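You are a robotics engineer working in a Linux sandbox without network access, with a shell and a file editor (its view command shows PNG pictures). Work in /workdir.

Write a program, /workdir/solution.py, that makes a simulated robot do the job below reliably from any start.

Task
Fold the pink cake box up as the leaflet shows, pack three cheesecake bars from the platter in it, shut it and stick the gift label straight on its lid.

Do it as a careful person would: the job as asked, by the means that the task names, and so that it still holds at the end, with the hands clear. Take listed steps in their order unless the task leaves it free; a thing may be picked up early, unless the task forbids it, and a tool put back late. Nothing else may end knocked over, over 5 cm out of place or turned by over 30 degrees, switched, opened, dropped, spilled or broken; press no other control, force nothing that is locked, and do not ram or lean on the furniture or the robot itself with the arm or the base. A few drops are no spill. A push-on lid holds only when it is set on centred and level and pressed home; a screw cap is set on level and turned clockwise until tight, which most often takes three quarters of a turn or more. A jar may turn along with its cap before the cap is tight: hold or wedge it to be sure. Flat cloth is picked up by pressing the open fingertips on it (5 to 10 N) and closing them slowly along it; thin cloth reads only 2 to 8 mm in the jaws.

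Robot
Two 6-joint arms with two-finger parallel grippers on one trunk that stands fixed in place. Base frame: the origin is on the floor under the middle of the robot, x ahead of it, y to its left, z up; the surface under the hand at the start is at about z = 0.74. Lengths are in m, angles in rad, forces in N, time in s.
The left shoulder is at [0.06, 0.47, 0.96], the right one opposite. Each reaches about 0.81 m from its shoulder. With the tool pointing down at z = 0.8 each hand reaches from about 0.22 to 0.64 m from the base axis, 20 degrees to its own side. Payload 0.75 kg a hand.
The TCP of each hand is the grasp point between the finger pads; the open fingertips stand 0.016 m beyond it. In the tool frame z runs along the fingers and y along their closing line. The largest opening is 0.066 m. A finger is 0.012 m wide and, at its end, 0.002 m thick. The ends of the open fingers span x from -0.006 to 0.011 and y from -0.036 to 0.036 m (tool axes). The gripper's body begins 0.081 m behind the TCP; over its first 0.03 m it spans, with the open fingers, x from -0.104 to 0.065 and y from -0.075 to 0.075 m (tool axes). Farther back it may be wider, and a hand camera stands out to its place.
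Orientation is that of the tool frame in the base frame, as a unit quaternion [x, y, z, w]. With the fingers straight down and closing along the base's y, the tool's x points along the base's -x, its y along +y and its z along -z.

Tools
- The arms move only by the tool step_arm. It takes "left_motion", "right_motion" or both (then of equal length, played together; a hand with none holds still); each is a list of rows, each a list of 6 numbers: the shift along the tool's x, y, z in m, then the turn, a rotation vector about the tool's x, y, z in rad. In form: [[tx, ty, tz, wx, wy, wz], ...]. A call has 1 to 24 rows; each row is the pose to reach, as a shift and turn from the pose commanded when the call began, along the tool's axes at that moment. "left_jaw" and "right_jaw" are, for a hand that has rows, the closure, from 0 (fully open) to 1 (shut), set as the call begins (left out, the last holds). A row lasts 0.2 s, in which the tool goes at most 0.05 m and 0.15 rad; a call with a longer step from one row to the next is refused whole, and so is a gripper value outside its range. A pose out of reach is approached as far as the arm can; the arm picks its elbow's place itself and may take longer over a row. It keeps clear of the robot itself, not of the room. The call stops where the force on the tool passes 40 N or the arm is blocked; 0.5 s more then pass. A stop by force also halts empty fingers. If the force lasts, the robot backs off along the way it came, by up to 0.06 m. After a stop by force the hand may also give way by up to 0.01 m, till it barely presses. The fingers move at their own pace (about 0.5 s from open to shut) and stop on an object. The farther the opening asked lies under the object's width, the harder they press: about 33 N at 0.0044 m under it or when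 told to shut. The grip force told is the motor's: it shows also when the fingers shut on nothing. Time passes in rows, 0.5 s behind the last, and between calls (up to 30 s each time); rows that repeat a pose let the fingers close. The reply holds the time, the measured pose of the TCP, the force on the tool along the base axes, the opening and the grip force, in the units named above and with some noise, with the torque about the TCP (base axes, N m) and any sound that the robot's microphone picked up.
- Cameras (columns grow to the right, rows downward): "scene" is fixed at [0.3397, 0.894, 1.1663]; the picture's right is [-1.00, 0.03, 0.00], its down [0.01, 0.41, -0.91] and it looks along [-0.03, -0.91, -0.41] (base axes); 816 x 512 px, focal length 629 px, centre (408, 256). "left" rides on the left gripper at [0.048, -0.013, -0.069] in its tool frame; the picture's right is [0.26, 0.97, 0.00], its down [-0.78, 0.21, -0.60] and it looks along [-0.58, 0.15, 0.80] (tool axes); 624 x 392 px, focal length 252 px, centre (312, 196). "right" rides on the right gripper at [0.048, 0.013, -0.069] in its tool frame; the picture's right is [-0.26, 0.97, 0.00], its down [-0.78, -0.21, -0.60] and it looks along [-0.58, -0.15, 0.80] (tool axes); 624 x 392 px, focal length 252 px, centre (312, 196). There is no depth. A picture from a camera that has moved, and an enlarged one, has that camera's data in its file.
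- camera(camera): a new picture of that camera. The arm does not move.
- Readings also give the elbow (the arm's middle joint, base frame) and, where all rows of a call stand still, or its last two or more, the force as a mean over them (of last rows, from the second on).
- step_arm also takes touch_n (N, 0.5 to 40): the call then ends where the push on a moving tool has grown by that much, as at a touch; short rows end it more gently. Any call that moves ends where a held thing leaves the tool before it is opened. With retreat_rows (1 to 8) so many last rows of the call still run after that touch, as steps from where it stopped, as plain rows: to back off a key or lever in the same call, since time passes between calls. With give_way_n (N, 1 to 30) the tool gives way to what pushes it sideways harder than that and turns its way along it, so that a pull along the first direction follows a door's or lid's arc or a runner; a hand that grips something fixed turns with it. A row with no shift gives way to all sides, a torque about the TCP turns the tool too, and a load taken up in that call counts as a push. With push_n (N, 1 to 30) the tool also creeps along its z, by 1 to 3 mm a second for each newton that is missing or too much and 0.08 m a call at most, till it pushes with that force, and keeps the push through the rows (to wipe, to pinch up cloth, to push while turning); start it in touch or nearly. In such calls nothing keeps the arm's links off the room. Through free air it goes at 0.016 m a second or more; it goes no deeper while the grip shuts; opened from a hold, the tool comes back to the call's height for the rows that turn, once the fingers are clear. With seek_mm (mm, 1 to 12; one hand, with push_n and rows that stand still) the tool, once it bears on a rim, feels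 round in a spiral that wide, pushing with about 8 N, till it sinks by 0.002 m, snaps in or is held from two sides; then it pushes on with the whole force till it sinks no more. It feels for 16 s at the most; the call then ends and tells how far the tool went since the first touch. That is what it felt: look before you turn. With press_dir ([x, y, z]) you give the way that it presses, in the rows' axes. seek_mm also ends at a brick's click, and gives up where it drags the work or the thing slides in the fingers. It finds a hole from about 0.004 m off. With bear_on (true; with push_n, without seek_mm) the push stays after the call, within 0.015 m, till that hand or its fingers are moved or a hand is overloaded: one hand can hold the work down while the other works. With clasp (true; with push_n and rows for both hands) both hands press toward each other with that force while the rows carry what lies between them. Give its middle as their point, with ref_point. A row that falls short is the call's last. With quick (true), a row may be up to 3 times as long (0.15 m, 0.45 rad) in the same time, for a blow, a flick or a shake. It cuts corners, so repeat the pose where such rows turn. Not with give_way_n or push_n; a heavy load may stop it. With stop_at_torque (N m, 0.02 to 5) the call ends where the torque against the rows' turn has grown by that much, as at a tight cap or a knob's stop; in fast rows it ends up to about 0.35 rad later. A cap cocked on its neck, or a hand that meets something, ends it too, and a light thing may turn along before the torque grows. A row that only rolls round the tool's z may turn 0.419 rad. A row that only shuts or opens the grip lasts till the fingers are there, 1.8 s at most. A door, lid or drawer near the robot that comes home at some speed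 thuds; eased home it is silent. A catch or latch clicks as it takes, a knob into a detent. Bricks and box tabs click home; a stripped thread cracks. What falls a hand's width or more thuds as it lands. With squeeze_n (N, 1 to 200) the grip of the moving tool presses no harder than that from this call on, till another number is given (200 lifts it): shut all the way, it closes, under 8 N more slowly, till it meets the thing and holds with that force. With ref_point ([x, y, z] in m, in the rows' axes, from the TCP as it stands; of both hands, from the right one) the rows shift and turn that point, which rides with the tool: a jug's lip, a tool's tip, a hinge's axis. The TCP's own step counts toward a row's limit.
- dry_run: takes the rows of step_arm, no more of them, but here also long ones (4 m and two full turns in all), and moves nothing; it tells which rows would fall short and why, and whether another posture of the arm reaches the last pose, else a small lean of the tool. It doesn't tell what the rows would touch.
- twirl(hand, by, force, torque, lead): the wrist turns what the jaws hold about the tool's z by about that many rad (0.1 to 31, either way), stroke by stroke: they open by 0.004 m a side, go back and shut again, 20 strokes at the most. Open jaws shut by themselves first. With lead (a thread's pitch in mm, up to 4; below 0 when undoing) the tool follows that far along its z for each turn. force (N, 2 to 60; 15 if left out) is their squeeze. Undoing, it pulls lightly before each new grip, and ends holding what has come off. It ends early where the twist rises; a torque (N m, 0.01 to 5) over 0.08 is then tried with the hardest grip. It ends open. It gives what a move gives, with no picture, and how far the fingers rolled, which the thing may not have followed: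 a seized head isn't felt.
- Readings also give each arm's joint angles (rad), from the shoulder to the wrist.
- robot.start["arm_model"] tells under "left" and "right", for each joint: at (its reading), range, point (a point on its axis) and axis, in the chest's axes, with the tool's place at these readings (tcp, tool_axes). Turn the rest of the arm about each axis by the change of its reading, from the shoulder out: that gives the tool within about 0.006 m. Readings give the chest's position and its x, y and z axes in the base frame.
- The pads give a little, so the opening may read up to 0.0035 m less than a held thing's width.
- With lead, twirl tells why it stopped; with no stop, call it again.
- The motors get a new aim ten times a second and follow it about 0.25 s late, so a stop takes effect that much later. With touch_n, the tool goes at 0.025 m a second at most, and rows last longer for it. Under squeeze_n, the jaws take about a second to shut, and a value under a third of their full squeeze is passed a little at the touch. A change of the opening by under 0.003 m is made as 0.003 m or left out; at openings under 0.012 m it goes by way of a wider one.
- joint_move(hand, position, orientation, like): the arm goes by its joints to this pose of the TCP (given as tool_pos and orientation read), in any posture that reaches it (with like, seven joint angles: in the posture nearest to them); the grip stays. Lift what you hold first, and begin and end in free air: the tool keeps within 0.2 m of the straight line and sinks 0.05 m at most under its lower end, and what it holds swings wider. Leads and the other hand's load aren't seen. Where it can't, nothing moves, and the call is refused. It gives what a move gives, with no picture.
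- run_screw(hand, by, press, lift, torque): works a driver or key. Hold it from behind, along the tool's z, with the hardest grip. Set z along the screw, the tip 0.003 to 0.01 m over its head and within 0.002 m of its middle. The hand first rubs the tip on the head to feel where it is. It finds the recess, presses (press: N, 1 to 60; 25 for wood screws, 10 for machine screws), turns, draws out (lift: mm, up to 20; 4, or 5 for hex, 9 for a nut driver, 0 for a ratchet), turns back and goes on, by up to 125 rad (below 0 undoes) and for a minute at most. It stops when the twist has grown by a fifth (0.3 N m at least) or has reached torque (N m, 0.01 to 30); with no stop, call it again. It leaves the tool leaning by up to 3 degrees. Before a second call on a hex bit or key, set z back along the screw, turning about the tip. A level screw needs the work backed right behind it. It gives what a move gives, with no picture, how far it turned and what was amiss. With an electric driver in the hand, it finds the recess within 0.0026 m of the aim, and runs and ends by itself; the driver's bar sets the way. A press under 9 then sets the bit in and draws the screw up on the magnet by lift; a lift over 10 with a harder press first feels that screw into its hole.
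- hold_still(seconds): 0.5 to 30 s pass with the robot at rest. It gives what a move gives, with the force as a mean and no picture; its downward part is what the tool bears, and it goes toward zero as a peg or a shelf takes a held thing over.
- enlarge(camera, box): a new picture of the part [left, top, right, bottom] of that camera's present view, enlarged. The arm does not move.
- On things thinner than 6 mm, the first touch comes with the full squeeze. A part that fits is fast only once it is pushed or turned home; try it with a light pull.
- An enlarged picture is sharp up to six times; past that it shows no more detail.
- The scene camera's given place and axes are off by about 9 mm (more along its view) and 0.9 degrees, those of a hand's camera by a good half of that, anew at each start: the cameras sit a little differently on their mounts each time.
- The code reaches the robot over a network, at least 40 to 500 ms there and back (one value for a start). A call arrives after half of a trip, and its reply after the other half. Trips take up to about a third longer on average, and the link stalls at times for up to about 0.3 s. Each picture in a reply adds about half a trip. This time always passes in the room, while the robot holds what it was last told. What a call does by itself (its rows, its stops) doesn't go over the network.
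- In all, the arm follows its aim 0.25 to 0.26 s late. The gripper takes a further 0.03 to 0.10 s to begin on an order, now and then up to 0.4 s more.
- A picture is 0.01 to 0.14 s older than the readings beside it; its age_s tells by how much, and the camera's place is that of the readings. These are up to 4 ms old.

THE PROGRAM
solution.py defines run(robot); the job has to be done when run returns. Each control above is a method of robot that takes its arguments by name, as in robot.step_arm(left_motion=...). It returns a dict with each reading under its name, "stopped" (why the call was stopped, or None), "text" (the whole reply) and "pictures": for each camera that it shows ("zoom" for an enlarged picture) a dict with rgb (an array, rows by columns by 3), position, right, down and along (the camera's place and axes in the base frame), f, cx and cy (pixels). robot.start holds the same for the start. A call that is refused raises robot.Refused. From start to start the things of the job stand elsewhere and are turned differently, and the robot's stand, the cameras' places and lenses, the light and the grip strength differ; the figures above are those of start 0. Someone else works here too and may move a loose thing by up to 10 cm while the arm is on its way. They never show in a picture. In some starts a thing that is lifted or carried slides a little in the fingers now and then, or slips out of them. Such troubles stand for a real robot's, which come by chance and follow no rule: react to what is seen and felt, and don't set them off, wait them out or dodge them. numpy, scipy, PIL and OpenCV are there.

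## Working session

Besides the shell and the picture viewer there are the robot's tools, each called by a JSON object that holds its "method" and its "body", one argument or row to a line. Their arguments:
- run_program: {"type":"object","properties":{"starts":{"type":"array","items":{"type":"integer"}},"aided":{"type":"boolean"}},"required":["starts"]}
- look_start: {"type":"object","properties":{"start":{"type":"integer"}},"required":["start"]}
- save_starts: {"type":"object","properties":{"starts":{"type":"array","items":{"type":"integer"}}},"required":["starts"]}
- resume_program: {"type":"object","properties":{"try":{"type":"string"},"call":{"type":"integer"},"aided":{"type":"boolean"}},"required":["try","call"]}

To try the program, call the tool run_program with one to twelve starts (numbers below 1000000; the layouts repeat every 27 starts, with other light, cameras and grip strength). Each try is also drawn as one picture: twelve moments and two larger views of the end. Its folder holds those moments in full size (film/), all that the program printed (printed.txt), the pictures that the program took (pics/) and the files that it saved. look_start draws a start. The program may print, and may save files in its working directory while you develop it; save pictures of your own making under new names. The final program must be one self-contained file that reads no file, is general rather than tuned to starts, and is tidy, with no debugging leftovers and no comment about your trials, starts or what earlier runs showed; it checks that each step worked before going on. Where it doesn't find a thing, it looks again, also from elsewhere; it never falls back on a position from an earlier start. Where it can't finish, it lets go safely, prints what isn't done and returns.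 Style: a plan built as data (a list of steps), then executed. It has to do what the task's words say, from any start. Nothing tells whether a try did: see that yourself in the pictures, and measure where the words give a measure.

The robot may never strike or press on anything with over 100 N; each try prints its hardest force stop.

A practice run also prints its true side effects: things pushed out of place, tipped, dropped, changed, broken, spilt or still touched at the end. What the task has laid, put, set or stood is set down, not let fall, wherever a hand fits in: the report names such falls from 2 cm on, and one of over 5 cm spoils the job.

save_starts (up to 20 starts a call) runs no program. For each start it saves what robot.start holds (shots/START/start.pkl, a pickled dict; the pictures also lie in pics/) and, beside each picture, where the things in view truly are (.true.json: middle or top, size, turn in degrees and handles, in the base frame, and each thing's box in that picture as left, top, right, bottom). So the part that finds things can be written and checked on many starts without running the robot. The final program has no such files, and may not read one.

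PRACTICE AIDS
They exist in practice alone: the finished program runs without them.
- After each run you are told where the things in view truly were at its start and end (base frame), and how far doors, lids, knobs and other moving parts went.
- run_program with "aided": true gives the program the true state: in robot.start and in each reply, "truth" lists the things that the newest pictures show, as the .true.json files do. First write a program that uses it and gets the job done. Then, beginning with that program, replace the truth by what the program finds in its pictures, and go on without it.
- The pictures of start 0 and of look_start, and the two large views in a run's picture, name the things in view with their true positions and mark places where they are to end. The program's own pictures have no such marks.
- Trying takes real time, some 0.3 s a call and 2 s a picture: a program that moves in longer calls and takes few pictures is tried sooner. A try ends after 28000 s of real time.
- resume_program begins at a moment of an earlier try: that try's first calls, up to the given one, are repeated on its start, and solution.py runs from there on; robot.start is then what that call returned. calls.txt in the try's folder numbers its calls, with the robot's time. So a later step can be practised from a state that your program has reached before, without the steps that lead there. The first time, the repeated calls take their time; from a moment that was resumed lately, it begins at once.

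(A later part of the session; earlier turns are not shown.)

{"method": "resume_program", "body": {
  "try": "077_start3",
  "call": 238,
  "aided": true
}}

```text
start 3: the program ran to its end; ended at 996 s after 436 calls; force stops 0; side effects: none; picture: runs/083_start3/film.png
truly, at the start (base frame, m): pink cake box middle [0.36, -0.051, 0.741], turned -117.0 degrees; cheesecake bar middle [0.347, 0.299, 0.758], turned 162.0 degrees; pink cake box inside top [0.363, -0.053, 0.743], turned -117.0 degrees; cheesecake bar middle [0.4, 0.446, 0.758], turned 163.0 degrees; cheesecake bar middle [0.373, 0.372, 0.758], turned 158.0 degrees; gift label middle [0.426, -0.352, 0.815], turned -114.0 degrees; pink cake box front wall middle [0.282, -0.011, 0.741], turned to 0.0 degrees (shut 90.0, open 0.0); pink cake box back wall middle [0.438, -0.091, 0.741], turned to -0.0 degrees (shut 90.0, open 0.0); pink cake box right outer wall middle [0.303, -0.162, 0.741], turned to -0.0 degrees (shut 90.0, open 0.0); pink cake box right front ear middle [0.23, -0.114, 0.741], turned to -0.0 degrees (shut 90.0, open 0.0); pink cake box right back ear middle [0.384, -0.193, 0.741], turned to 0.0 degrees (shut 90.0, open 0.0); pink cake box right wall top middle [0.287, -0.193, 0.741], turned to 0.0 degrees (shut 90.0, open 0.0); pink cake box left outer wall middle [0.417, 0.06, 0.741], turned to -0.0 degrees (shut 90.0, open 0.0); pink cake box left front ear middle [0.335, 0.091, 0.741], turned to -0.0 degrees (shut 90.0, open 0.0); pink cake box left back ear middle [0.489, 0.012, 0.741], turned to 0.0 degrees (shut 90.0, open 0.0); pink cake box right inner wall middle [0.271, -0.224, 0.741], turned to 0.0 degrees (shut 90.0, open 0.0)
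truly, at the end (base frame, m): pink cake box middle [0.338, -0.029, 0.741], turned -87.0 degrees; cheesecake bar middle [0.347, 0.299, 0.758], turned 162.0 degrees; pink cake box inside top [0.342, -0.028, 0.743], turned -87.0 degrees; cheesecake bar middle [0.4, 0.446, 0.758], turned 163.0 degrees; cheesecake bar middle [0.373, 0.372, 0.758], turned 158.0 degrees; gift label middle [0.426, -0.352, 0.815], turned -114.0 degrees; pink cake box right lid wing middle [0.415, -0.13, 0.858], turned to 0.0 degrees (shut 90.0, open 0.0); pink cake box right inner wall middle [0.347, -0.22, 0.754], turned to 22.0 degrees (shut 90.0, open 0.0); pink cake box left lid wing middle [0.406, 0.08, 0.858], turned to 0.1 degrees (shut 90.0, open 0.0); pink cake box right front ear middle [0.31, -0.121, 0.772], turned to 87.3 degrees (shut 90.0, open 0.0); pink cake box right wall top middle [0.345, -0.188, 0.742], turned to 0.9 degrees (shut 90.0, open 0.0); pink cake box left wall top middle [0.334, 0.062, 0.805], turned to 86.7 degrees (shut 90.0, open 0.0); pink cake box right back ear middle [0.375, -0.12, 0.773], turned to 82.7 degrees (shut 90.0, open 0.0); pink cake box right outer wall middle [0.343, -0.153, 0.742], turned to 0.1 degrees (shut 90.0, open 0.0); pink cake box tuck flap middle [0.432, -0.024, 0.938], turned to -0.0 degrees (shut 90.0, open 0.0); platter middle [0.373, 0.372, 0.743], turned 160.0 degrees
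truly, parts that move: pink cake box front wall turns from 90 (shut) to 0 (open) degrees: 0 at the start, 0 to 150.8 on the way, 88.4 at the end; pink cake box back wall turns from 90 (shut) to 0 (open) degrees: -0 at the start, -0.9 to 147.4 on the way, 88 at the end; pink cake box right outer wall turns from 90 (shut) to 0 (open) degrees: -0 at the start, -0.2 to 0.7 on the way, 0.1 at the end; pink cake box right front ear turns from 90 (shut) to 0 (open) degrees: -0 at the start, -37.7 to 147.7 on the way, 87.3 at the end; pink cake box right back ear turns from 90 (shut) to 0 (open) degrees: 0 at the start, -26.1 to 140.3 on the way, 82.7 at the end; pink cake box right wall top turns from 90 (shut) to 0 (open) degrees: 0 at the start, -0.8 to 1.6 on the way, 0.9 at the end; pink cake box left outer wall turns from 90 (shut) to 0 (open) degrees: -0 at the start, -0.2 to 90.4 on the way, 89.5 at the end; pink cake box left front ear turns from 90 (shut) to 0 (open) degrees: -0 at the start, -17.5 to 146.4 on the way, 89.5 at the end
END step 13 t=996 real 1081 | F=88 B=88 lid=-13 LFE=90 LBE=90 LO=90 LT=87 LI=93 RFE=87 RBE=83 RI=22 | 0.338 -0.029 -87 tilt 0
```

```bash
cd /workdir && wc -l src/*.py && cat devcfg.py && cat mk.sh && grep -v '^  ' runs/083_start3/log.txt | tail -30
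```

```text
   133 src/a_kin.py
   206 src/b_arm.py
   130 src/c_model.py
   224 src/d_sight.py
   114 src/dev.py
    98 src/e_things.py
   423 src/exp.py
   100 src/f_room.py
   233 src/g_bench.py
   454 src/h_job.py
    86 src/i_plan.py
  2201 total
STOP = 13; LIMIT = 4500; PEEK = ['latch_side', 'turn_ear']; HOOK = 'global TRIES; TRIES = 2'
cd /workdir && cat src/[a-i]_*.py > final.py && if [ "$1" = final ]; then cp final.py solution.py; else cat final.py src/dev.py > solution.py; fi && python3 -c "import solution"
LIFT right 1.7
LOOK 312 4477/0.96 4479/0.97 cpu 2.6 err [ 4.1 -0.7  0.1]  || F=33 B=84 lid=-14 LBE=88 LI=23 RBE=-10 RI=22 | 0.351 0.031 -96 tilt 0
== call 313 t=454 next 7:fold the right back ear | F=33 B=84 lid=-14 LBE=88 LI=23 RBE=-10 RI=22 | 0.351 0.031 -96 tilt 0
STATION [  0.355   0.03  -95.882] -> [  0.344   0.    -90.   ]
LIFT left -0.0
LIFT right 1.4
LOOK 341 4549/0.72 cpu 1.1 err [ 4.1 -0.5  0.4] lid+13 || F=33 B=80 lid=-13 LBE=87 LI=23 RBE=-10 RI=22 | 0.340 0.006 -90 tilt 0
LIFT left -0.2
LOOK 387 4717/0.99 4716/0.99 cpu 2.5 err [ 4.2 -1.5  0.2]  || F=33 B=84 lid=-13 LBE=87 LI=23 RBE=83 RI=22 | 0.339 0.007 -90 tilt 0
== call 388 t=577 next 8:fold the front wall | F=33 B=84 lid=-13 LBE=87 LI=23 RBE=83 RI=22 | 0.339 0.007 -90 tilt 0
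LIFT right -0.1
LOOK 410 4169/0.88 4112/0.74 cpu 2.8 err [ 4.9 -1.2 -0.2]  || F=90 B=84 lid=-13 LFE=-18 LBE=87 LI=22 RFE=-18 RBE=83 RI=22 | 0.341 0.006 -90 tilt 0
== call 411 t=633 next 9:fold the left front ear | F=90 B=84 lid=-13 LFE=-18 LBE=87 LI=22 RFE=-18 RBE=83 RI=22 | 0.341 0.006 -90 tilt 0
LIFT right 1.6
LOOK 445 4115/0.86 4114/0.86 cpu 1.6 err [ 5.3 -0.9 -0.4] LFE+5 || F=90 B=84 lid=-13 LFE=87 LBE=87 LI=22 RFE=-18 RBE=83 RI=22 | 0.338 0.006 -89 tilt 0
== call 446 t=692 next 10:fold the right front ear | F=90 B=84 lid=-13 LFE=87 LBE=87 LI=22 RFE=-18 RBE=83 RI=22 | 0.338 0.006 -89 tilt 0
LIFT left -0.1
LOOK 479 4106/0.87 4106/0.87 cpu 2.0 err [ 4.2 -0.4 -0.3] LFE+5 RFE+8 || F=90 B=84 lid=-13 LFE=87 LBE=87 LI=22 RFE=88 RBE=83 RI=22 | 0.332 0.005 -91 tilt 0
== call 480 t=751 next 11:crease the left wall | F=90 B=84 lid=-13 LFE=87 LBE=87 LI=22 RFE=88 RBE=83 RI=22 | 0.332 0.005 -91 tilt 0
STATION [  0.336   0.005 -91.262] -> [  0.343  -0.03  -88.   ]
LIFT left 0.1
LIFT right 1.5
LOOK 509 4049/0.77 cpu 1.3 err [ 3.9 -0.3  0.2] lid+7 LFE+5 RFE+8 || F=90 B=81 lid=-13 LFE=87 LBE=87 LI=22 RFE=88 RBE=83 RI=22 | 0.339 -0.029 -88 tilt 0
LIFT right 1.5
LOOK 548 3856/0.87 3813/0.80 cpu 4.2 err [ 4.1 -1.2 -0.2] LFE+5 RFE+8 || F=89 B=81 lid=-13 LFE=87 LBE=88 LO=43 LT=43 LI=22 RFE=87 RBE=83 RI=22 | 0.338 -0.028 -87 tilt 0
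== call 549 t=877 next 12:latch the left wall | F=89 B=81 lid=-13 LFE=87 LBE=88 LO=43 LT=43 LI=22 RFE=87 RBE=83 RI=22 | 0.338 -0.028 -87 tilt 0
LIFT right 1.2
LOOK 673 3443/0.84 3434/0.82 cpu 2.7 err [ 4.4 -0.2 -0.4] lid+4 RFE+8 || F=88 B=88 lid=-13 LFE=90 LBE=90 LO=90 LT=87 LI=93 RFE=87 RBE=83 RI=22 | 0.338 -0.029 -87 tilt 0
== call 674 t=996 next 13:crease the right wall | F=88 B=88 lid=-13 LFE=90 LBE=90 LO=90 LT=87 LI=93 RFE=87 RBE=83 RI=22 | 0.338 -0.029 -87 tilt 0
PRINT END step 13 t=996 real 1081 | F=88 B=88 lid=-13 LFE=90 LBE=90 LO=90 LT=87 LI=93 RFE=87 RBE=83 RI=22 | 0.338 -0.029 -87 tilt 0
```

```bash
cd /workdir && cat src/h_job.py
```

```text
class Job(Bench):
    """The skills. Each begins and ends with the hands free; s is -1 for the left side and 1 for the right."""

    def __init__(self, api):
        super().__init__(api)
        self.beyond = dict.fromkeys(SIDE, 0.0)  # how far above a side wall's upper crease its top is pinched, mm
        self.latched, self.labelled = set(), False

    def rock(self, arm, hinge, out, length, mount, start, top):
        """Raise a panel from one angle to another: stand one finger on its crease, draw the other against its
        edge, and tip the hand. A panel that is already raised may also ride up that finger."""
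        bot, press = self.bot, 22
        upright = self.on(1, (*hinge, CARD), (0, 0), mount)
        out = self.way(*out)
        axis = np.cross(out, UP)

        def tipped(pivot, angle, width=None):
            R = turn(axis * np.radians(angle)) @ upright[:3, :3]
            return straddle(pose(pivot - R @ TIP, R), out, (width or arm.width / MM) + 2)

        foot = apply(upright, TIP) + (length * cosd(min(start, 30)) - 63) * MM * out
        bot.swing(arm, raised(tipped(foot, -2, 66), 60), jaw=66)
        self.glance(arm)
        bot.settle(arm, raised(tipped(foot, -2, 66), 8))
        bot.go(arm, tipped(foot, -2, 66))
        bot.go(arm, arm.goal, arm.goal, push=-press * UP)
        bot.go(arm, *[arm.goal] * 6, jaw=0 if start < 8 else 38, squeeze_n=12)
        if arm.width < 0.045 and start < 8:
            raise Trouble('the finger slid over the edge of the card')
        pivot, angle = np.r_[apply(straddle(arm.pose, -out, arm.width / MM + 2), TIP)[:2], foot[2]], 0
        for _ in range(4):
            ridden = 0 if start < 8 else np.degrees(np.arccos(min(arm.width / MM / length, cosd(start))))
            more = np.clip(min(top - ridden, 50) - angle, 0, 14)
            if more > 2:
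                bot.go(arm, *[tipped(pivot, angle + t * more) for t in (1 / 3, 2 / 3, 1)], push=-0.7 * press * UP)
                angle += more
        bot.wait(3)
        bot.go(arm, tipped(pivot, 0.75 * angle), tipped(pivot, 0.5 * angle))
        bot.go(arm, raised(arm.goal, 3), arm.goal, arm.goal, push=0, jaw=66, squeeze_n=200)
        bot.go(arm, pose(0.06 * (UP + 0.2 * out)) @ arm.goal)

    def rock_front(self):
        self.rock(self.bot.left, (-58, -56.5), (0, -1), 63, (1, 0), self.box.angles['front'], 80)

    def rock_side(self, s):
        self.rock(self.hands(s)[0], (s * 163.2, -10), (s, 0), 61, (0, -1), self.box.angles[f'{SIDE[s]} inner'], 45)

    def flap(self, s, panel, angles, x, y, slant, off=0):
        """A hand that reaches in from the side to pinch a panel at a point, with the box folded to these angles."""
        R = axes((-s * cosd(slant), -sind(slant), 0), (s * sind(slant), -cosd(slant), 0))
        return self.box.folded(angles).frames()[panel] @ pose(np.array([s * x, y, CARD / 2 + off]) * MM - R @ TIP, R)

    def back_ear(self, s, angle, wall):
        ear = f'{SIDE[s]} back ear'
        return self.flap(s, ear, {ear: angle, 'back': wall}, 107, 92.5, 36)

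    def seesaw(self):
        """Press the raised front wall down so that the rest of the blank rises, and pinch the left back ear."""
        bot, (left, right), front = self.bot, self.bot.arms, self.box.angles['front']
        tilted = lambda tilt: about(apply(self.box.frame, [0, -56.5 * MM, 0]), self.way(1, 0), tilt)
        finger = lambda y, z: self.on(1, (30, y, z), (20, 18), (-1, 0))
        y, z, ear = -56.5 - 45 * cosd(front), 45 * sind(front), self.back_ear(-1, 20, 0)
        bot.swing(left, raised(drawn_back(tilted(25) @ ear, 90), 110), True)
        bot.go(left, raised(drawn_back(tilted(25) @ ear, 80), 40), jaw=66)
        bot.swing(right, finger(y - 3, z + 48), jaw=0)
        self.glance(right)
        bot.go(right, finger(y, z + 10))
        bot.go(right, finger(y / 3 - 68, 0.75 * z), finger(-102, 5), step=0.008, push=-6 * UP)
        views = [self.view('left'), self.view('scene')]
        tilt = max(range(50), key=lambda tilt: sum(
            view.overlap(apply(tilted(tilt), self.box.folded({'front': tilt}).edges()[0])) for view in views))
        if tilt < 9:
            raise Trouble('the blank did not rise')
        grip = tilted(max(tilt, 20)) @ ear
        bot.settle(left, drawn_back(grip, 60))
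        bot.go(left, grip, step=0.015)
        self.pinch(left)
        bot.go(right, self.on(1, (30, -100, 50), (20, 5), (-1, 0)), self.on(1, (200, -70, 150), (20, 5), (-1, 0)), push=0)

    def fold_back_wall(self):
        """Swing the back wall far over by its ear and press it farther, since it springs back by a third."""
        bot, (left, right) = self.bot, self.bot.arms
        ear = lambda wall: self.back_ear(-1, np.clip((90 - wall) / 2, -22, 28), wall)
        finger = lambda *tip: self.on(1, tip, (12, 10), (1, 0))
        behind = lambda wall: finger(45, 56.5 + 50 * cosd(wall), 3 + 50 * sind(wall))
        if self.box.angles['back'] < 30:
            self.seesaw()
            bot.go(left, ear(45), step=0.01)
            start = 60
        else:
            start = self.box.angles['back']
            self.take_back_ear(-1)
        bot.go(left, *map(ear, np.linspace(start, 140, 9)), push=-6 * UP, step=0.01)
        bot.swing(right, finger(200, 40, 120), jaw=0)
        bot.go(right, finger(60, 40, 90))
        bot.settle(right, raised(behind(136), 15))
        bot.go(right, behind(136), behind(140))
        bot.go(left, left.goal, left.goal, jaw=36, push=0)
        bot.go(right, behind(147), behind(154), step=0.005, push=-12 * UP)
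        bot.wait(6)
        bot.go(right, behind(147), behind(138), step=0.005, push=-3 * UP)
        bot.go(left, *[left.goal] * 5, jaw=0, push=-4 * UP)
        bot.go(right, raised(behind(138), 20), finger(60, 40, 90), finger(220, 0, 140), push=0)
        bot.go(left, ear(130), ear(120), ear(108), self.back_ear(-1, -3, 92), push=-3 * UP)
        bot.go(left, left.goal, left.goal, jaw=30, push=0)
        bot.go(left, raised(drawn_back(left.goal, 70), 20))

    def take_back_ear(self, s):
        bot, arm = self.bot, self.hands(s)[0]
        grip = self.back_ear(s, max(self.box.angles[f'{SIDE[s]} back ear'], -9), self.box.angles['back'])
        bot.swing(arm, raised(drawn_back(grip, 100), 70), True)
        bot.settle(arm, drawn_back(grip, 60), jaw=40)
        bot.go(arm, grip, step=0.015)
        self.pinch(arm)

    def turn_ear(self, arm, ear, start):
        """Turn a pinched ear so far over that it springs back to square, and open the jaws there."""
        self.bot.go(arm, *arm.within_reach([ear(angle) for angle in (*np.linspace(start, 135, 10), *range(138, 151, 3))]))
        self.bot.wait(8)
        self.bot.go(arm, ear(130), ear(120), ear(107), ear(94))
        self.bot.go(arm, arm.goal, arm.goal, jaw=24)

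    def fold_back_ear(self, s):
        bot, (arm, other) = self.bot, self.hands(s)
        ear = lambda angle: self.back_ear(s, angle, 90)
        self.hold(other, self.handle(-s), 22)
        self.take_back_ear(s)
        self.turn_ear(arm, ear, max(self.box.angles[f'{SIDE[s]} back ear'], 0))
        bot.go(arm, raised(drawn_back(ear(88), 30), 20), raised(drawn_back(ear(85), 70), 50))
        self.park(s)
        self.let_go(other, 120)

    def fold_front_wall(self):
        """Push the front wall far over with a fingertip."""
        bot, (left, right) = self.bot, self.bot.arms
        finger = lambda y, z, lean: self.on(1, (35, y, z), (-15, lean), (0, -1))
        arc = lambda angle, radius, lean: finger(-56.5 - radius * cosd(angle), 1 + radius * sind(angle), lean)
        self.hold(right, self.on(1, (145, 0, 3), (18, 0), (1, 0)), 25)
        bot.swing(left, finger(-125, 100, 5), jaw=0)
        bot.go(left, finger(-124, 16, 5))
        bot.go(left, arc(25, 58, 5), arc(40, 52, 0), arc(55, 50, -5), arc(70, 50, -10),
               *[arc(angle, 52, -12) for angle in range(85, 161, 15)], step=0.008, push=-4 * UP)
        bot.wait(12)
        bot.go(left, *[arc(angle, 52, -12) for angle in (130, 110, 90, 70)], arc(65, 60, -10), arc(75, 110, -10), step=0.015, push=0)
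        self.park(-1)
        self.let_go(right, 120)

    def fold_front_ear(self, s):
        """Pinch an ear from above and turn it. At the end the box swivels the other way, which spares the wrist."""
        bot, (arm, other) = self.bot, self.hands(s)
        start = max(self.box.angles[f'{SIDE[s]} front ear'], 0)

        def ear(angle):
            swivel = about(apply(self.handle(-s), TIP), UP, -s * max(0, angle - 120) / 4)
            return swivel @ self.on(s, (90 + 34 * cosd(angle), -57.5 + 34 * sind(angle), 42), (0, 0), (-cosd(angle), -sind(angle)))

        self.hold(other, self.handle(-s), 22)
        bot.swing(arm, raised(ear(start), 58), jaw=36)
        bot.settle(arm, raised(ear(start), 33))
        bot.go(arm, ear(start))
        self.pinch(arm)
        self.turn_ear(arm, ear, start)
        bot.go(arm, raised(ear(90), 68))
        self.park(s)
        self.let_go(other, 120)

    def across(self, s, x, y, z, lean, width=0):
        """A hand whose jaws open across a side wall, with its outer fingertip at a point."""
        return straddle(self.on(s, (x, y, z), lean), self.way(-s, 0), width)

    def hold_floor(self, s):
        self.hold(self.hands(s)[0], self.on(s, (50, -22, 3), (4, 0), (1, 0)), 24, high=110)

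    def crease_side(self, s):
        """Swing a side wall up by its raised end, then pinch it at its top and bend that over."""
        bot, (arm, other) = self.bot, self.hands(s)
        finger = lambda x, z, width: self.across(s, x, -8, z, (0, 0), width)

        def wall(angle, lean, radius=63.1, beyond=None):
            beyond = self.beyond[s] if beyond is None else beyond
            return self.across(s, 93.2 + radius * cosd(angle) + beyond * sind(lean), -8,
                               CARD / 2 + radius * sind(angle) + beyond * cosd(lean), (lean, 0))

        self.hold_floor(-s)
        if self.box.angles[f'{SIDE[s]} outer'] < 25:
            bot.swing(arm, finger(230, 90, 40), jaw=40)
            bot.settle(arm, finger(230, 8, 40))
            bot.go(arm, *[finger(x, z, 40) for x, z in ((219, 9), (211, 22), (199, 34), (183, 42), (170, 42))], step=0.008)
            bot.go(arm, *[finger(166, 42, 0)] * 5, jaw=0, squeeze_n=200)
            bot.go(arm, *[wall(angle, 0, 70, 40) for angle in range(10, 91, 10)], step=0.012)
            bot.wait(3)
            bot.go(arm, wall(70, 10, 70, 40), wall(55, 15, 70, 40))
            bot.go(arm, arm.goal, arm.goal, jaw=56)
        else:  # pinched too low the top stayed straight, too high the next crease bent instead
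            self.beyond[s] += 3 if self.box.angles[f'{SIDE[s]} top'] < 9 else -3
            bot.swing(arm, wall(48, 15, 70, 90), jaw=56)
        bot.settle(arm, wall(48, 15))
        bot.insist(arm, wall(56, 15), wall(68, 15), jaw=20, along=self.way(s * cosd(68), 0) + UP * sind(68), most=4, within=0.7)
        self.pinch(arm)
        bot.go(arm, wall(60, 0), wall(55, -10), wall(45, -20), wall(35, -28), wall(27, -28), step=0.008, push=0)
        bot.wait(4)
        bot.go(arm, wall(36, -22), wall(44, -15))
        bot.go(arm, arm.goal, arm.goal, jaw=30)
        bot.go(arm, wall(44, -15, beyond=80))
        self.park(s)
        self.let_go(other, 110)

    def latch_side(self, s):
        """Roll a side wall over the ears between the jaws, squeeze it, and press its tabs into the floor."""
        bot, (arm, other), inward = self.bot, self.hands(s), self.way(-s, 0)
        finger = lambda x, z, lean, width: self.across(s, x, -22, z, (lean, max(0, 8 - lean / 2)), width)
        self.hold_floor(-s)
        bot.heard = ''
        bot.swing(arm, finger(240, 110, 30, 64), True, jaw=64)
        bot.settle(arm, finger(205, 56, 33, 64))
        bot.go(arm, finger(150, 46, 33, 64), finger(125, 42, 33, 64), step=0.008, push=2 * inward)
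        bot.go(arm, finger(110, 44, 33, 64), step=0.008)
        bot.go(arm, finger(110, 46, 35, 50))
        bot.go(arm, arm.goal, jaw=50)
        for z, lean in ((48, 35), (46, 26), (43, 18), (39, 10)):
            bot.insist(arm, finger(97, z, lean, 50), along=inward, step=0.005)
        for width, z in ((41, 39), (32, 38), (23, 37)):
            bot.go(arm, finger(96, z, 2, width))
            bot.insist(arm, arm.goal, arm.goal, jaw=width, along=inward)
        bot.go(arm, finger(95, 28, 2, 23), push=0, step=0.005)
        bot.go(arm, finger(90.3, 28, 1, 0), jaw=12)
        self.pinch(arm, 6, 11)
        bot.go(arm, arm.goal, arm.goal, jaw=0, squeeze_n=13)
        for z in (18, 10, 2):
            bot.go(arm, finger(90.3, z, 1, 0), step=0.002)
        bot.go(arm, finger(90.3, self.where(arm)[2], 2, 0))
        bot.go(arm, arm.goal, jaw=30, squeeze_n=200)
        bot.go(arm, raised(arm.goal, 80))
        self.park(s)
        top = self.on(s, (87.5, -8, 67), (3, -8), (1, 0))
        self.hover(arm, top)
        for force in (0, 12, 24):
            bot.go(arm, top, top, push=-force * UP)
        self.let_go(arm, 40)
        self.park(s)
        self.let_go(other, 110)
        if 'click' not in bot.heard:
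            self.folds.update({f'{SIDE[s]} outer': 51, f'{SIDE[s]} top': 40, f'{SIDE[s]} inner': 66})
            raise Trouble('the tabs did not click')
        self.latched.add(s)

    def bars_packed(self):
        """How many bars lie in the box, from the width of the red that the hands' cameras see there."""
        spots = apply(self.box.frame, plane(slice(-84, 85, 2), slice(-54, 55, 2), 28) * MM)
        red = np.max([sample(view.red, view.project(spots)) for view in self.views[1:]], axis=0)
        return round(2 * (red.mean(1) > 0.25).sum() / BAR[1])

    def pack(self, x):
        """Take the nearest bar by its sides and set it down in the box."""
        bot, left = self.bot, self.bot.left
        grip = lambda bar, z: bar @ pose([0, -8 * MM, TABLE + z * MM - bar[2, 3]], axes((0, sind(10), -cosd(10)), (0, 1, 0))) @ pose(-TIP)
        inside = lambda x, y, z: grip(self.box.frame @ pose(np.array([x, y, 0]) * MM), 10 + z)

        def awkwardness(bar):
            q, miss = left.chain.posture(grip(bar, 15))
            return 1000 * miss + 9 * (abs(q[5]) > 2.7) + q[5]

        def check_hold():
            if abs(left.width / MM - BAR[1]) > 6:
                raise Trouble('the bar is not in the jaws')

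        if x == 0:
            self.make_way()
        bar = min(self.seek_bars(self.box, 3 - self.bars_packed()), key=lambda bar: norm(bar[:2, 3] - self.box.place[:2]))
        bot.swing(left, grip(min((bar @ flat(0, 0, 0, yaw) for yaw in (90, -90)), key=awkwardness), 100), jaw=66)
        bot.settle(left, raised(left.goal, -10))
        bar = self.find_again(left, BAR_PATTERN, bar, 'bar')
        bar = min((bar @ flat(0, 0, 0, yaw) for yaw in (90, -90)), key=lambda bar: norm(grip(bar, 90) - left.goal))
        bot.settle(left, grip(bar, 50))
        bot.go(left, grip(bar, 15), step=0.015)
        bot.go(left, *[left.goal] * 4, jaw=0, squeeze_n=4.5)
        try:
            check_hold()
            bot.go(left, grip(bar, 30), step=0.008)
            check_hold()
            beside = self.box.frame @ pose([-0.27, -0.01, 0])
            roll = np.degrees(left.chain.posture(inside(-270, -10, 45))[0][5] - left.q[5])
            sweep = roll + wrap(yaw_of(beside) - yaw_of(bar) - roll)
            bot.go(left, grip(bar, 55), step=0.015)
            bot.go(left, *[grip(flat(*blend(bar, beside, t)[:3, 3], yaw_of(bar) + t * sweep), 55) for t in np.linspace(0, 1, 7)[1:]])
            check_hold()
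            bot.go(left, inside(-170, -10, 80), step=0.02)
            if self.has_moved(left):
                self.look(sides=(1,))
            bot.settle(left, inside(x, 2, 80), step=0.02)
            bot.settle(left, inside(x, 3, 35), step=0.015)
            bot.go(left, inside(x, 3, 1), step=0.008)
        except (Trouble, bot.api.Refused):
            if left.width > 0.02:
                bot.go(left, raised(left.goal, 12 - (left.tip[2] - TABLE) / MM), step=0.008, touch_n=8)
            raise
        bot.go(left, left.goal, left.goal, jaw=46, squeeze_n=200)
        bot.go(left, inside(x, 3, 30), inside(x, -5, 90), inside(-120, -30, 110), step=0.015)

    def find_again(self, arm, pattern, frame, name):
        """A thing's frame as the hand that is about to take it sees it."""
        for found in find(self.view(arm.name), pattern, frame, 25, range(-10, 11, 5)):
            return found
        raise Trouble(f'the {name} has been moved')

    def make_way(self):
        """Open the jaws between two bars to slide them apart."""
        bot, left = self.bot, self.bot.left
        between = self.on(1, (0, -8, 12), (0, -10))
        self.hover(left, raised(between, 18), 100)
        bot.go(left, between, step=0.008)
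        for width in (15, 26, 36):
            bot.go(left, left.goal, left.goal, jaw=width)
        bot.go(left, raised(between, 85), self.on(1, (-120, -35, 120), (0, -10)))

    def fold_tuck(self):
        bot, (left, right) = self.bot, self.bot.arms
        tuck = lambda angle: self.flap(1, 'tuck', {'tuck': angle}, 60, 264, 20)
        start = self.box.angles['tuck']
        self.hold(left, self.handle(-1), 22)
        bot.swing(right, drawn_back(tuck(start), 90), True, jaw=40)
        bot.settle(right, drawn_back(tuck(start), 50))
        bot.go(right, tuck(start), step=0.015)
        self.pinch(right)
        bot.go(right, *map(tuck, np.linspace(start, 120, 9)))
        bot.go(right, tuck(100), tuck(80), tuck(72))
        bot.go(right, right.goal, jaw=30)
        bot.go(right, drawn_back(tuck(72), 90))
        self.park(1)
        self.let_go(left, 40)

    def fold_wing(self, s):
        """A wing has to be turned some way before it can be squeezed against the lid."""
        (self.turn_wing if self.box.angles[f'{SIDE[s]} wing'] < 42 else self.squeeze_wing)(s)

    def turn_wing(self, s):
        bot, (arm, other), name = self.bot, self.hands(s), f'{SIDE[s]} wing'
        wing = lambda angle: self.flap(s, name, {name: angle}, 115, 182, 20)
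        start = self.box.angles[name]
        self.hold(other, self.handle(-s), 24)
        bot.swing(arm, drawn_back(wing(0), 90), True, jaw=40)
        bot.settle(arm, drawn_back(wing(start), 45))
        bot.go(arm, wing(start), step=0.015)
        self.pinch(arm)
        bot.go(arm, *map(wing, np.linspace(start, 108, 7)))
        bot.wait(5)
        bot.go(arm, wing(85), wing(63))
        bot.go(arm, arm.goal, jaw=30)
        bot.go(arm, drawn_back(wing(63), 50), drawn_back(wing(35), 70))
        self.park(s)
        self.let_go(other, 40)

    def squeeze_wing(self, s):
        """With the front wall clamped, push the wing on with one finger and squeeze it toward the other, behind the lid."""
        bot, (arm, other), inward = self.bot, self.hands(s), self.way(-s, 0)
        clamp = lambda x, y, z: self.on(-s, (x, y, z), (10, 0), (1, 0))
        astride = lambda x, width, behind: self.flap(s, 'lid', {}, x, 180, 22, width / 2 - behind)
        bot.swing(other, clamp(70, -85, 100), jaw=30)
        self.glance(other)
        bot.settle(other, clamp(35, -56.5, 78))
        bot.go(other, clamp(35, -56.5, 42), step=0.015)
        self.pinch(other)
        bot.go(other, other.goal, push=-24 * UP)
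        bot.swing(arm, astride(190, 37, 12), True, jaw=37)
        bot.settle(arm, astride(150, 37, 12))
        bot.go(arm, astride(110, 37, 12), astride(82, 37, 12), step=0.01, push=3 * inward)
        bot.insist(arm, astride(66, 37, 12), along=inward, step=0.01, within=2)
        bot.insist(arm, astride(52, 37, 10), along=inward, step=0.01, within=2)
        bot.go(arm, *[astride(50, 22, 3)] * 6, jaw=0, squeeze_n=9, push=0)
        bot.go(arm, astride(50, 30, 4), jaw=30, squeeze_n=200)
        bot.go(arm, astride(56, 40, 5), jaw=42)
        bot.go(arm, astride(70, 44, 5), astride(100, 44, 5), astride(150, 44, 5), step=0.008)
        self.park(s)
        bot.go(other, other.goal, push=0)
        bot.go(other, other.goal, jaw=30)
        bot.go(other, clamp(35, -56.5, 76), clamp(70, -85, 100))

    def shut(self):
        """Bend the tuck with one finger, lower the lid with both between the jaws, and press it home."""
        bot, (left, right), backward = self.bot, self.bot.arms, self.way(0, 1)
        finger = lambda y, z, lean: self.on(1, (35, y, z), (15, lean), (-1, 0))
        start, bent = self.box.angles['lid'], self.box.angles['tuck']
        steep = np.clip(start, 0, 35)

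        def on_tuck(lid, tuck, width):
            frame = Box(0, 0, 0, {'back': 90, 'lid': lid, 'tuck': tuck}).frames()['tuck']
            return straddle(finger(*(apply(frame, [0, 264 * MM, 0]) - TABLE * UP)[1:] / MM, -max(steep, lid - 35)), backward, width)

        self.hold(left, self.handle(-1), 18)
        bot.swing(right, raised(on_tuck(start, bent, 52), 40), jaw=52)
        bot.settle(right, raised(on_tuck(start, bent, 52), 18))
        start = min(start, 45)
        bot.go(right, on_tuck(start, max(bent, 90), 52), on_tuck(start, 117, 52), step=0.008, push=-5 * UP)
        for lid, tuck, width in ((8, 122, 42), (16, 128, 35), (24, 135, 30)):
            bot.go(right, on_tuck(max(lid, start), tuck, width), jaw=width, step=0.006, push=-2 * backward - 4 * UP)
        for lid in (35, 45, 55, 65, 73):
            bot.go(right, on_tuck(max(lid, start), 135, 30), step=0.006, push=-backward - 2 * UP)
        _, y, z = apply(inv(self.box.frame) @ straddle(right.pose, backward, 30), TIP) / MM
        for drop, lean, width in ((2, -26, 39), (4, -15, 52), (5, 0, 60)):
            bot.go(right, straddle(finger(y, z - drop, lean), -backward, width), jaw=width, push=-4 * UP)
        bot.go(right, finger(-42, 66, 0), step=0.005)
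        bot.go(right, right.goal, right.goal, push=-12 * UP)
        self.let_go(right, 50)
        self.park(1)
        self.let_go(left)

    def peel_label(self):
        """Pinch the end of the label that stands out from its feeder, and peel it off."""
        bot, right = self.bot, self.bot.right
        label = self.seek_label()
        down = np.interp(label[0, 3], (0.29, 0.325), (60, 45))  # steeper where the robot's own stand is near
        bot.swing(right, raised(drawn_back(on_label(label, -33, 0, down), 50), 50), jaw=28)
        bot.settle(right, drawn_back(on_label(label, -33, 0, down), 70))
        label = self.find_again(right, LABEL_PATTERN, label, 'label')
        bot.settle(right, drawn_back(on_label(label, -33, 0, down), 25))
        bot.settle(right, on_label(label, -33, 0, down), step=0.01)
        bot.go(right, *[right.goal] * 4, jaw=0, squeeze_n=200)
        bot.go(right, on_label(label, -31, 15, down - 5), on_label(label, -28, 35, down - 15), on_label(label, -28, 65, down - 15), step=0.005)
        bot.go(right, on_label(label, -28, 100, down - 15), step=0.01)

    def label_over_lid(self, frames):
        """The label as the left hand sees it from above, in the plane of one of these frames, or None."""
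        self.bot.swing(self.bot.left, self.on(1, (-30, 20, 190), (-30, 0), (-1, 0)), jaw=66)
        view = self.view('left')
        found = [peak for frame in frames for peak in peaks(view, LABEL_PATTERN, frame, 20, range(-20, 21, 2), 1)[:1]]
        return max(found, key=lambda peak: peak[0])[1] if found else None

    def stick_label(self):
        """Lay the label on the lid, far end first, hold it down while the right hand lets go, and dab it on."""
        bot, (left, right) = self.bot, self.bot.arms
        self.peel_label()
        self.checked = True
        goal = self.box.frame @ pose(np.array([20, 0, 66]) * MM)
        bot.go(right, on_label(goal, -25, 100, 25), step=0.02)
        bot.settle(right, on_label(goal, -22, 60, 25))
        hanging = lambda droop: goal @ pose([0, -0.022, 0.06], turn([-np.radians(droop), 0, 0])) @ pose([0, 0.033, 0])
        self.label_over_lid([hanging(droop) for droop in range(20, 51, 6)])
        bot.go(right, on_label(goal, -22, 38, 25), on_label(goal, -27, 22, 28), on_label(goal, -30, 9, 35), step=0.004)
        self.hold(left, self.on(1, (15, 20, 68), (-30, 0), (-1, 0)), 10)
        bot.go(right, right.goal, right.goal, jaw=12)
        bot.go(right, on_label(goal, -45, 6, 35), on_label(goal, -62, 6, 35), step=0.004, push=self.way(0, -3))
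        bot.go(right, on_label(goal, -62, 60, 40), push=0)
        self.park(1)
        self.let_go(left, 12)
        for y in (37, 7, -7, -22, -37):
            spot = self.on(1, (20, y, 66), (-10, 0), (-1, 0))
            bot.go(left, raised(spot, 12), spot, step=0.008)
            bot.go(left, spot, push=-6 * UP)
            bot.go(left, raised(spot, 12), push=0)
        bot.go(left, raised(left.goal, 70))
        label = self.label_over_lid([goal])
        self.labelled = label is not None and abs(yaw_of(inv(goal) @ label)) < 10
```

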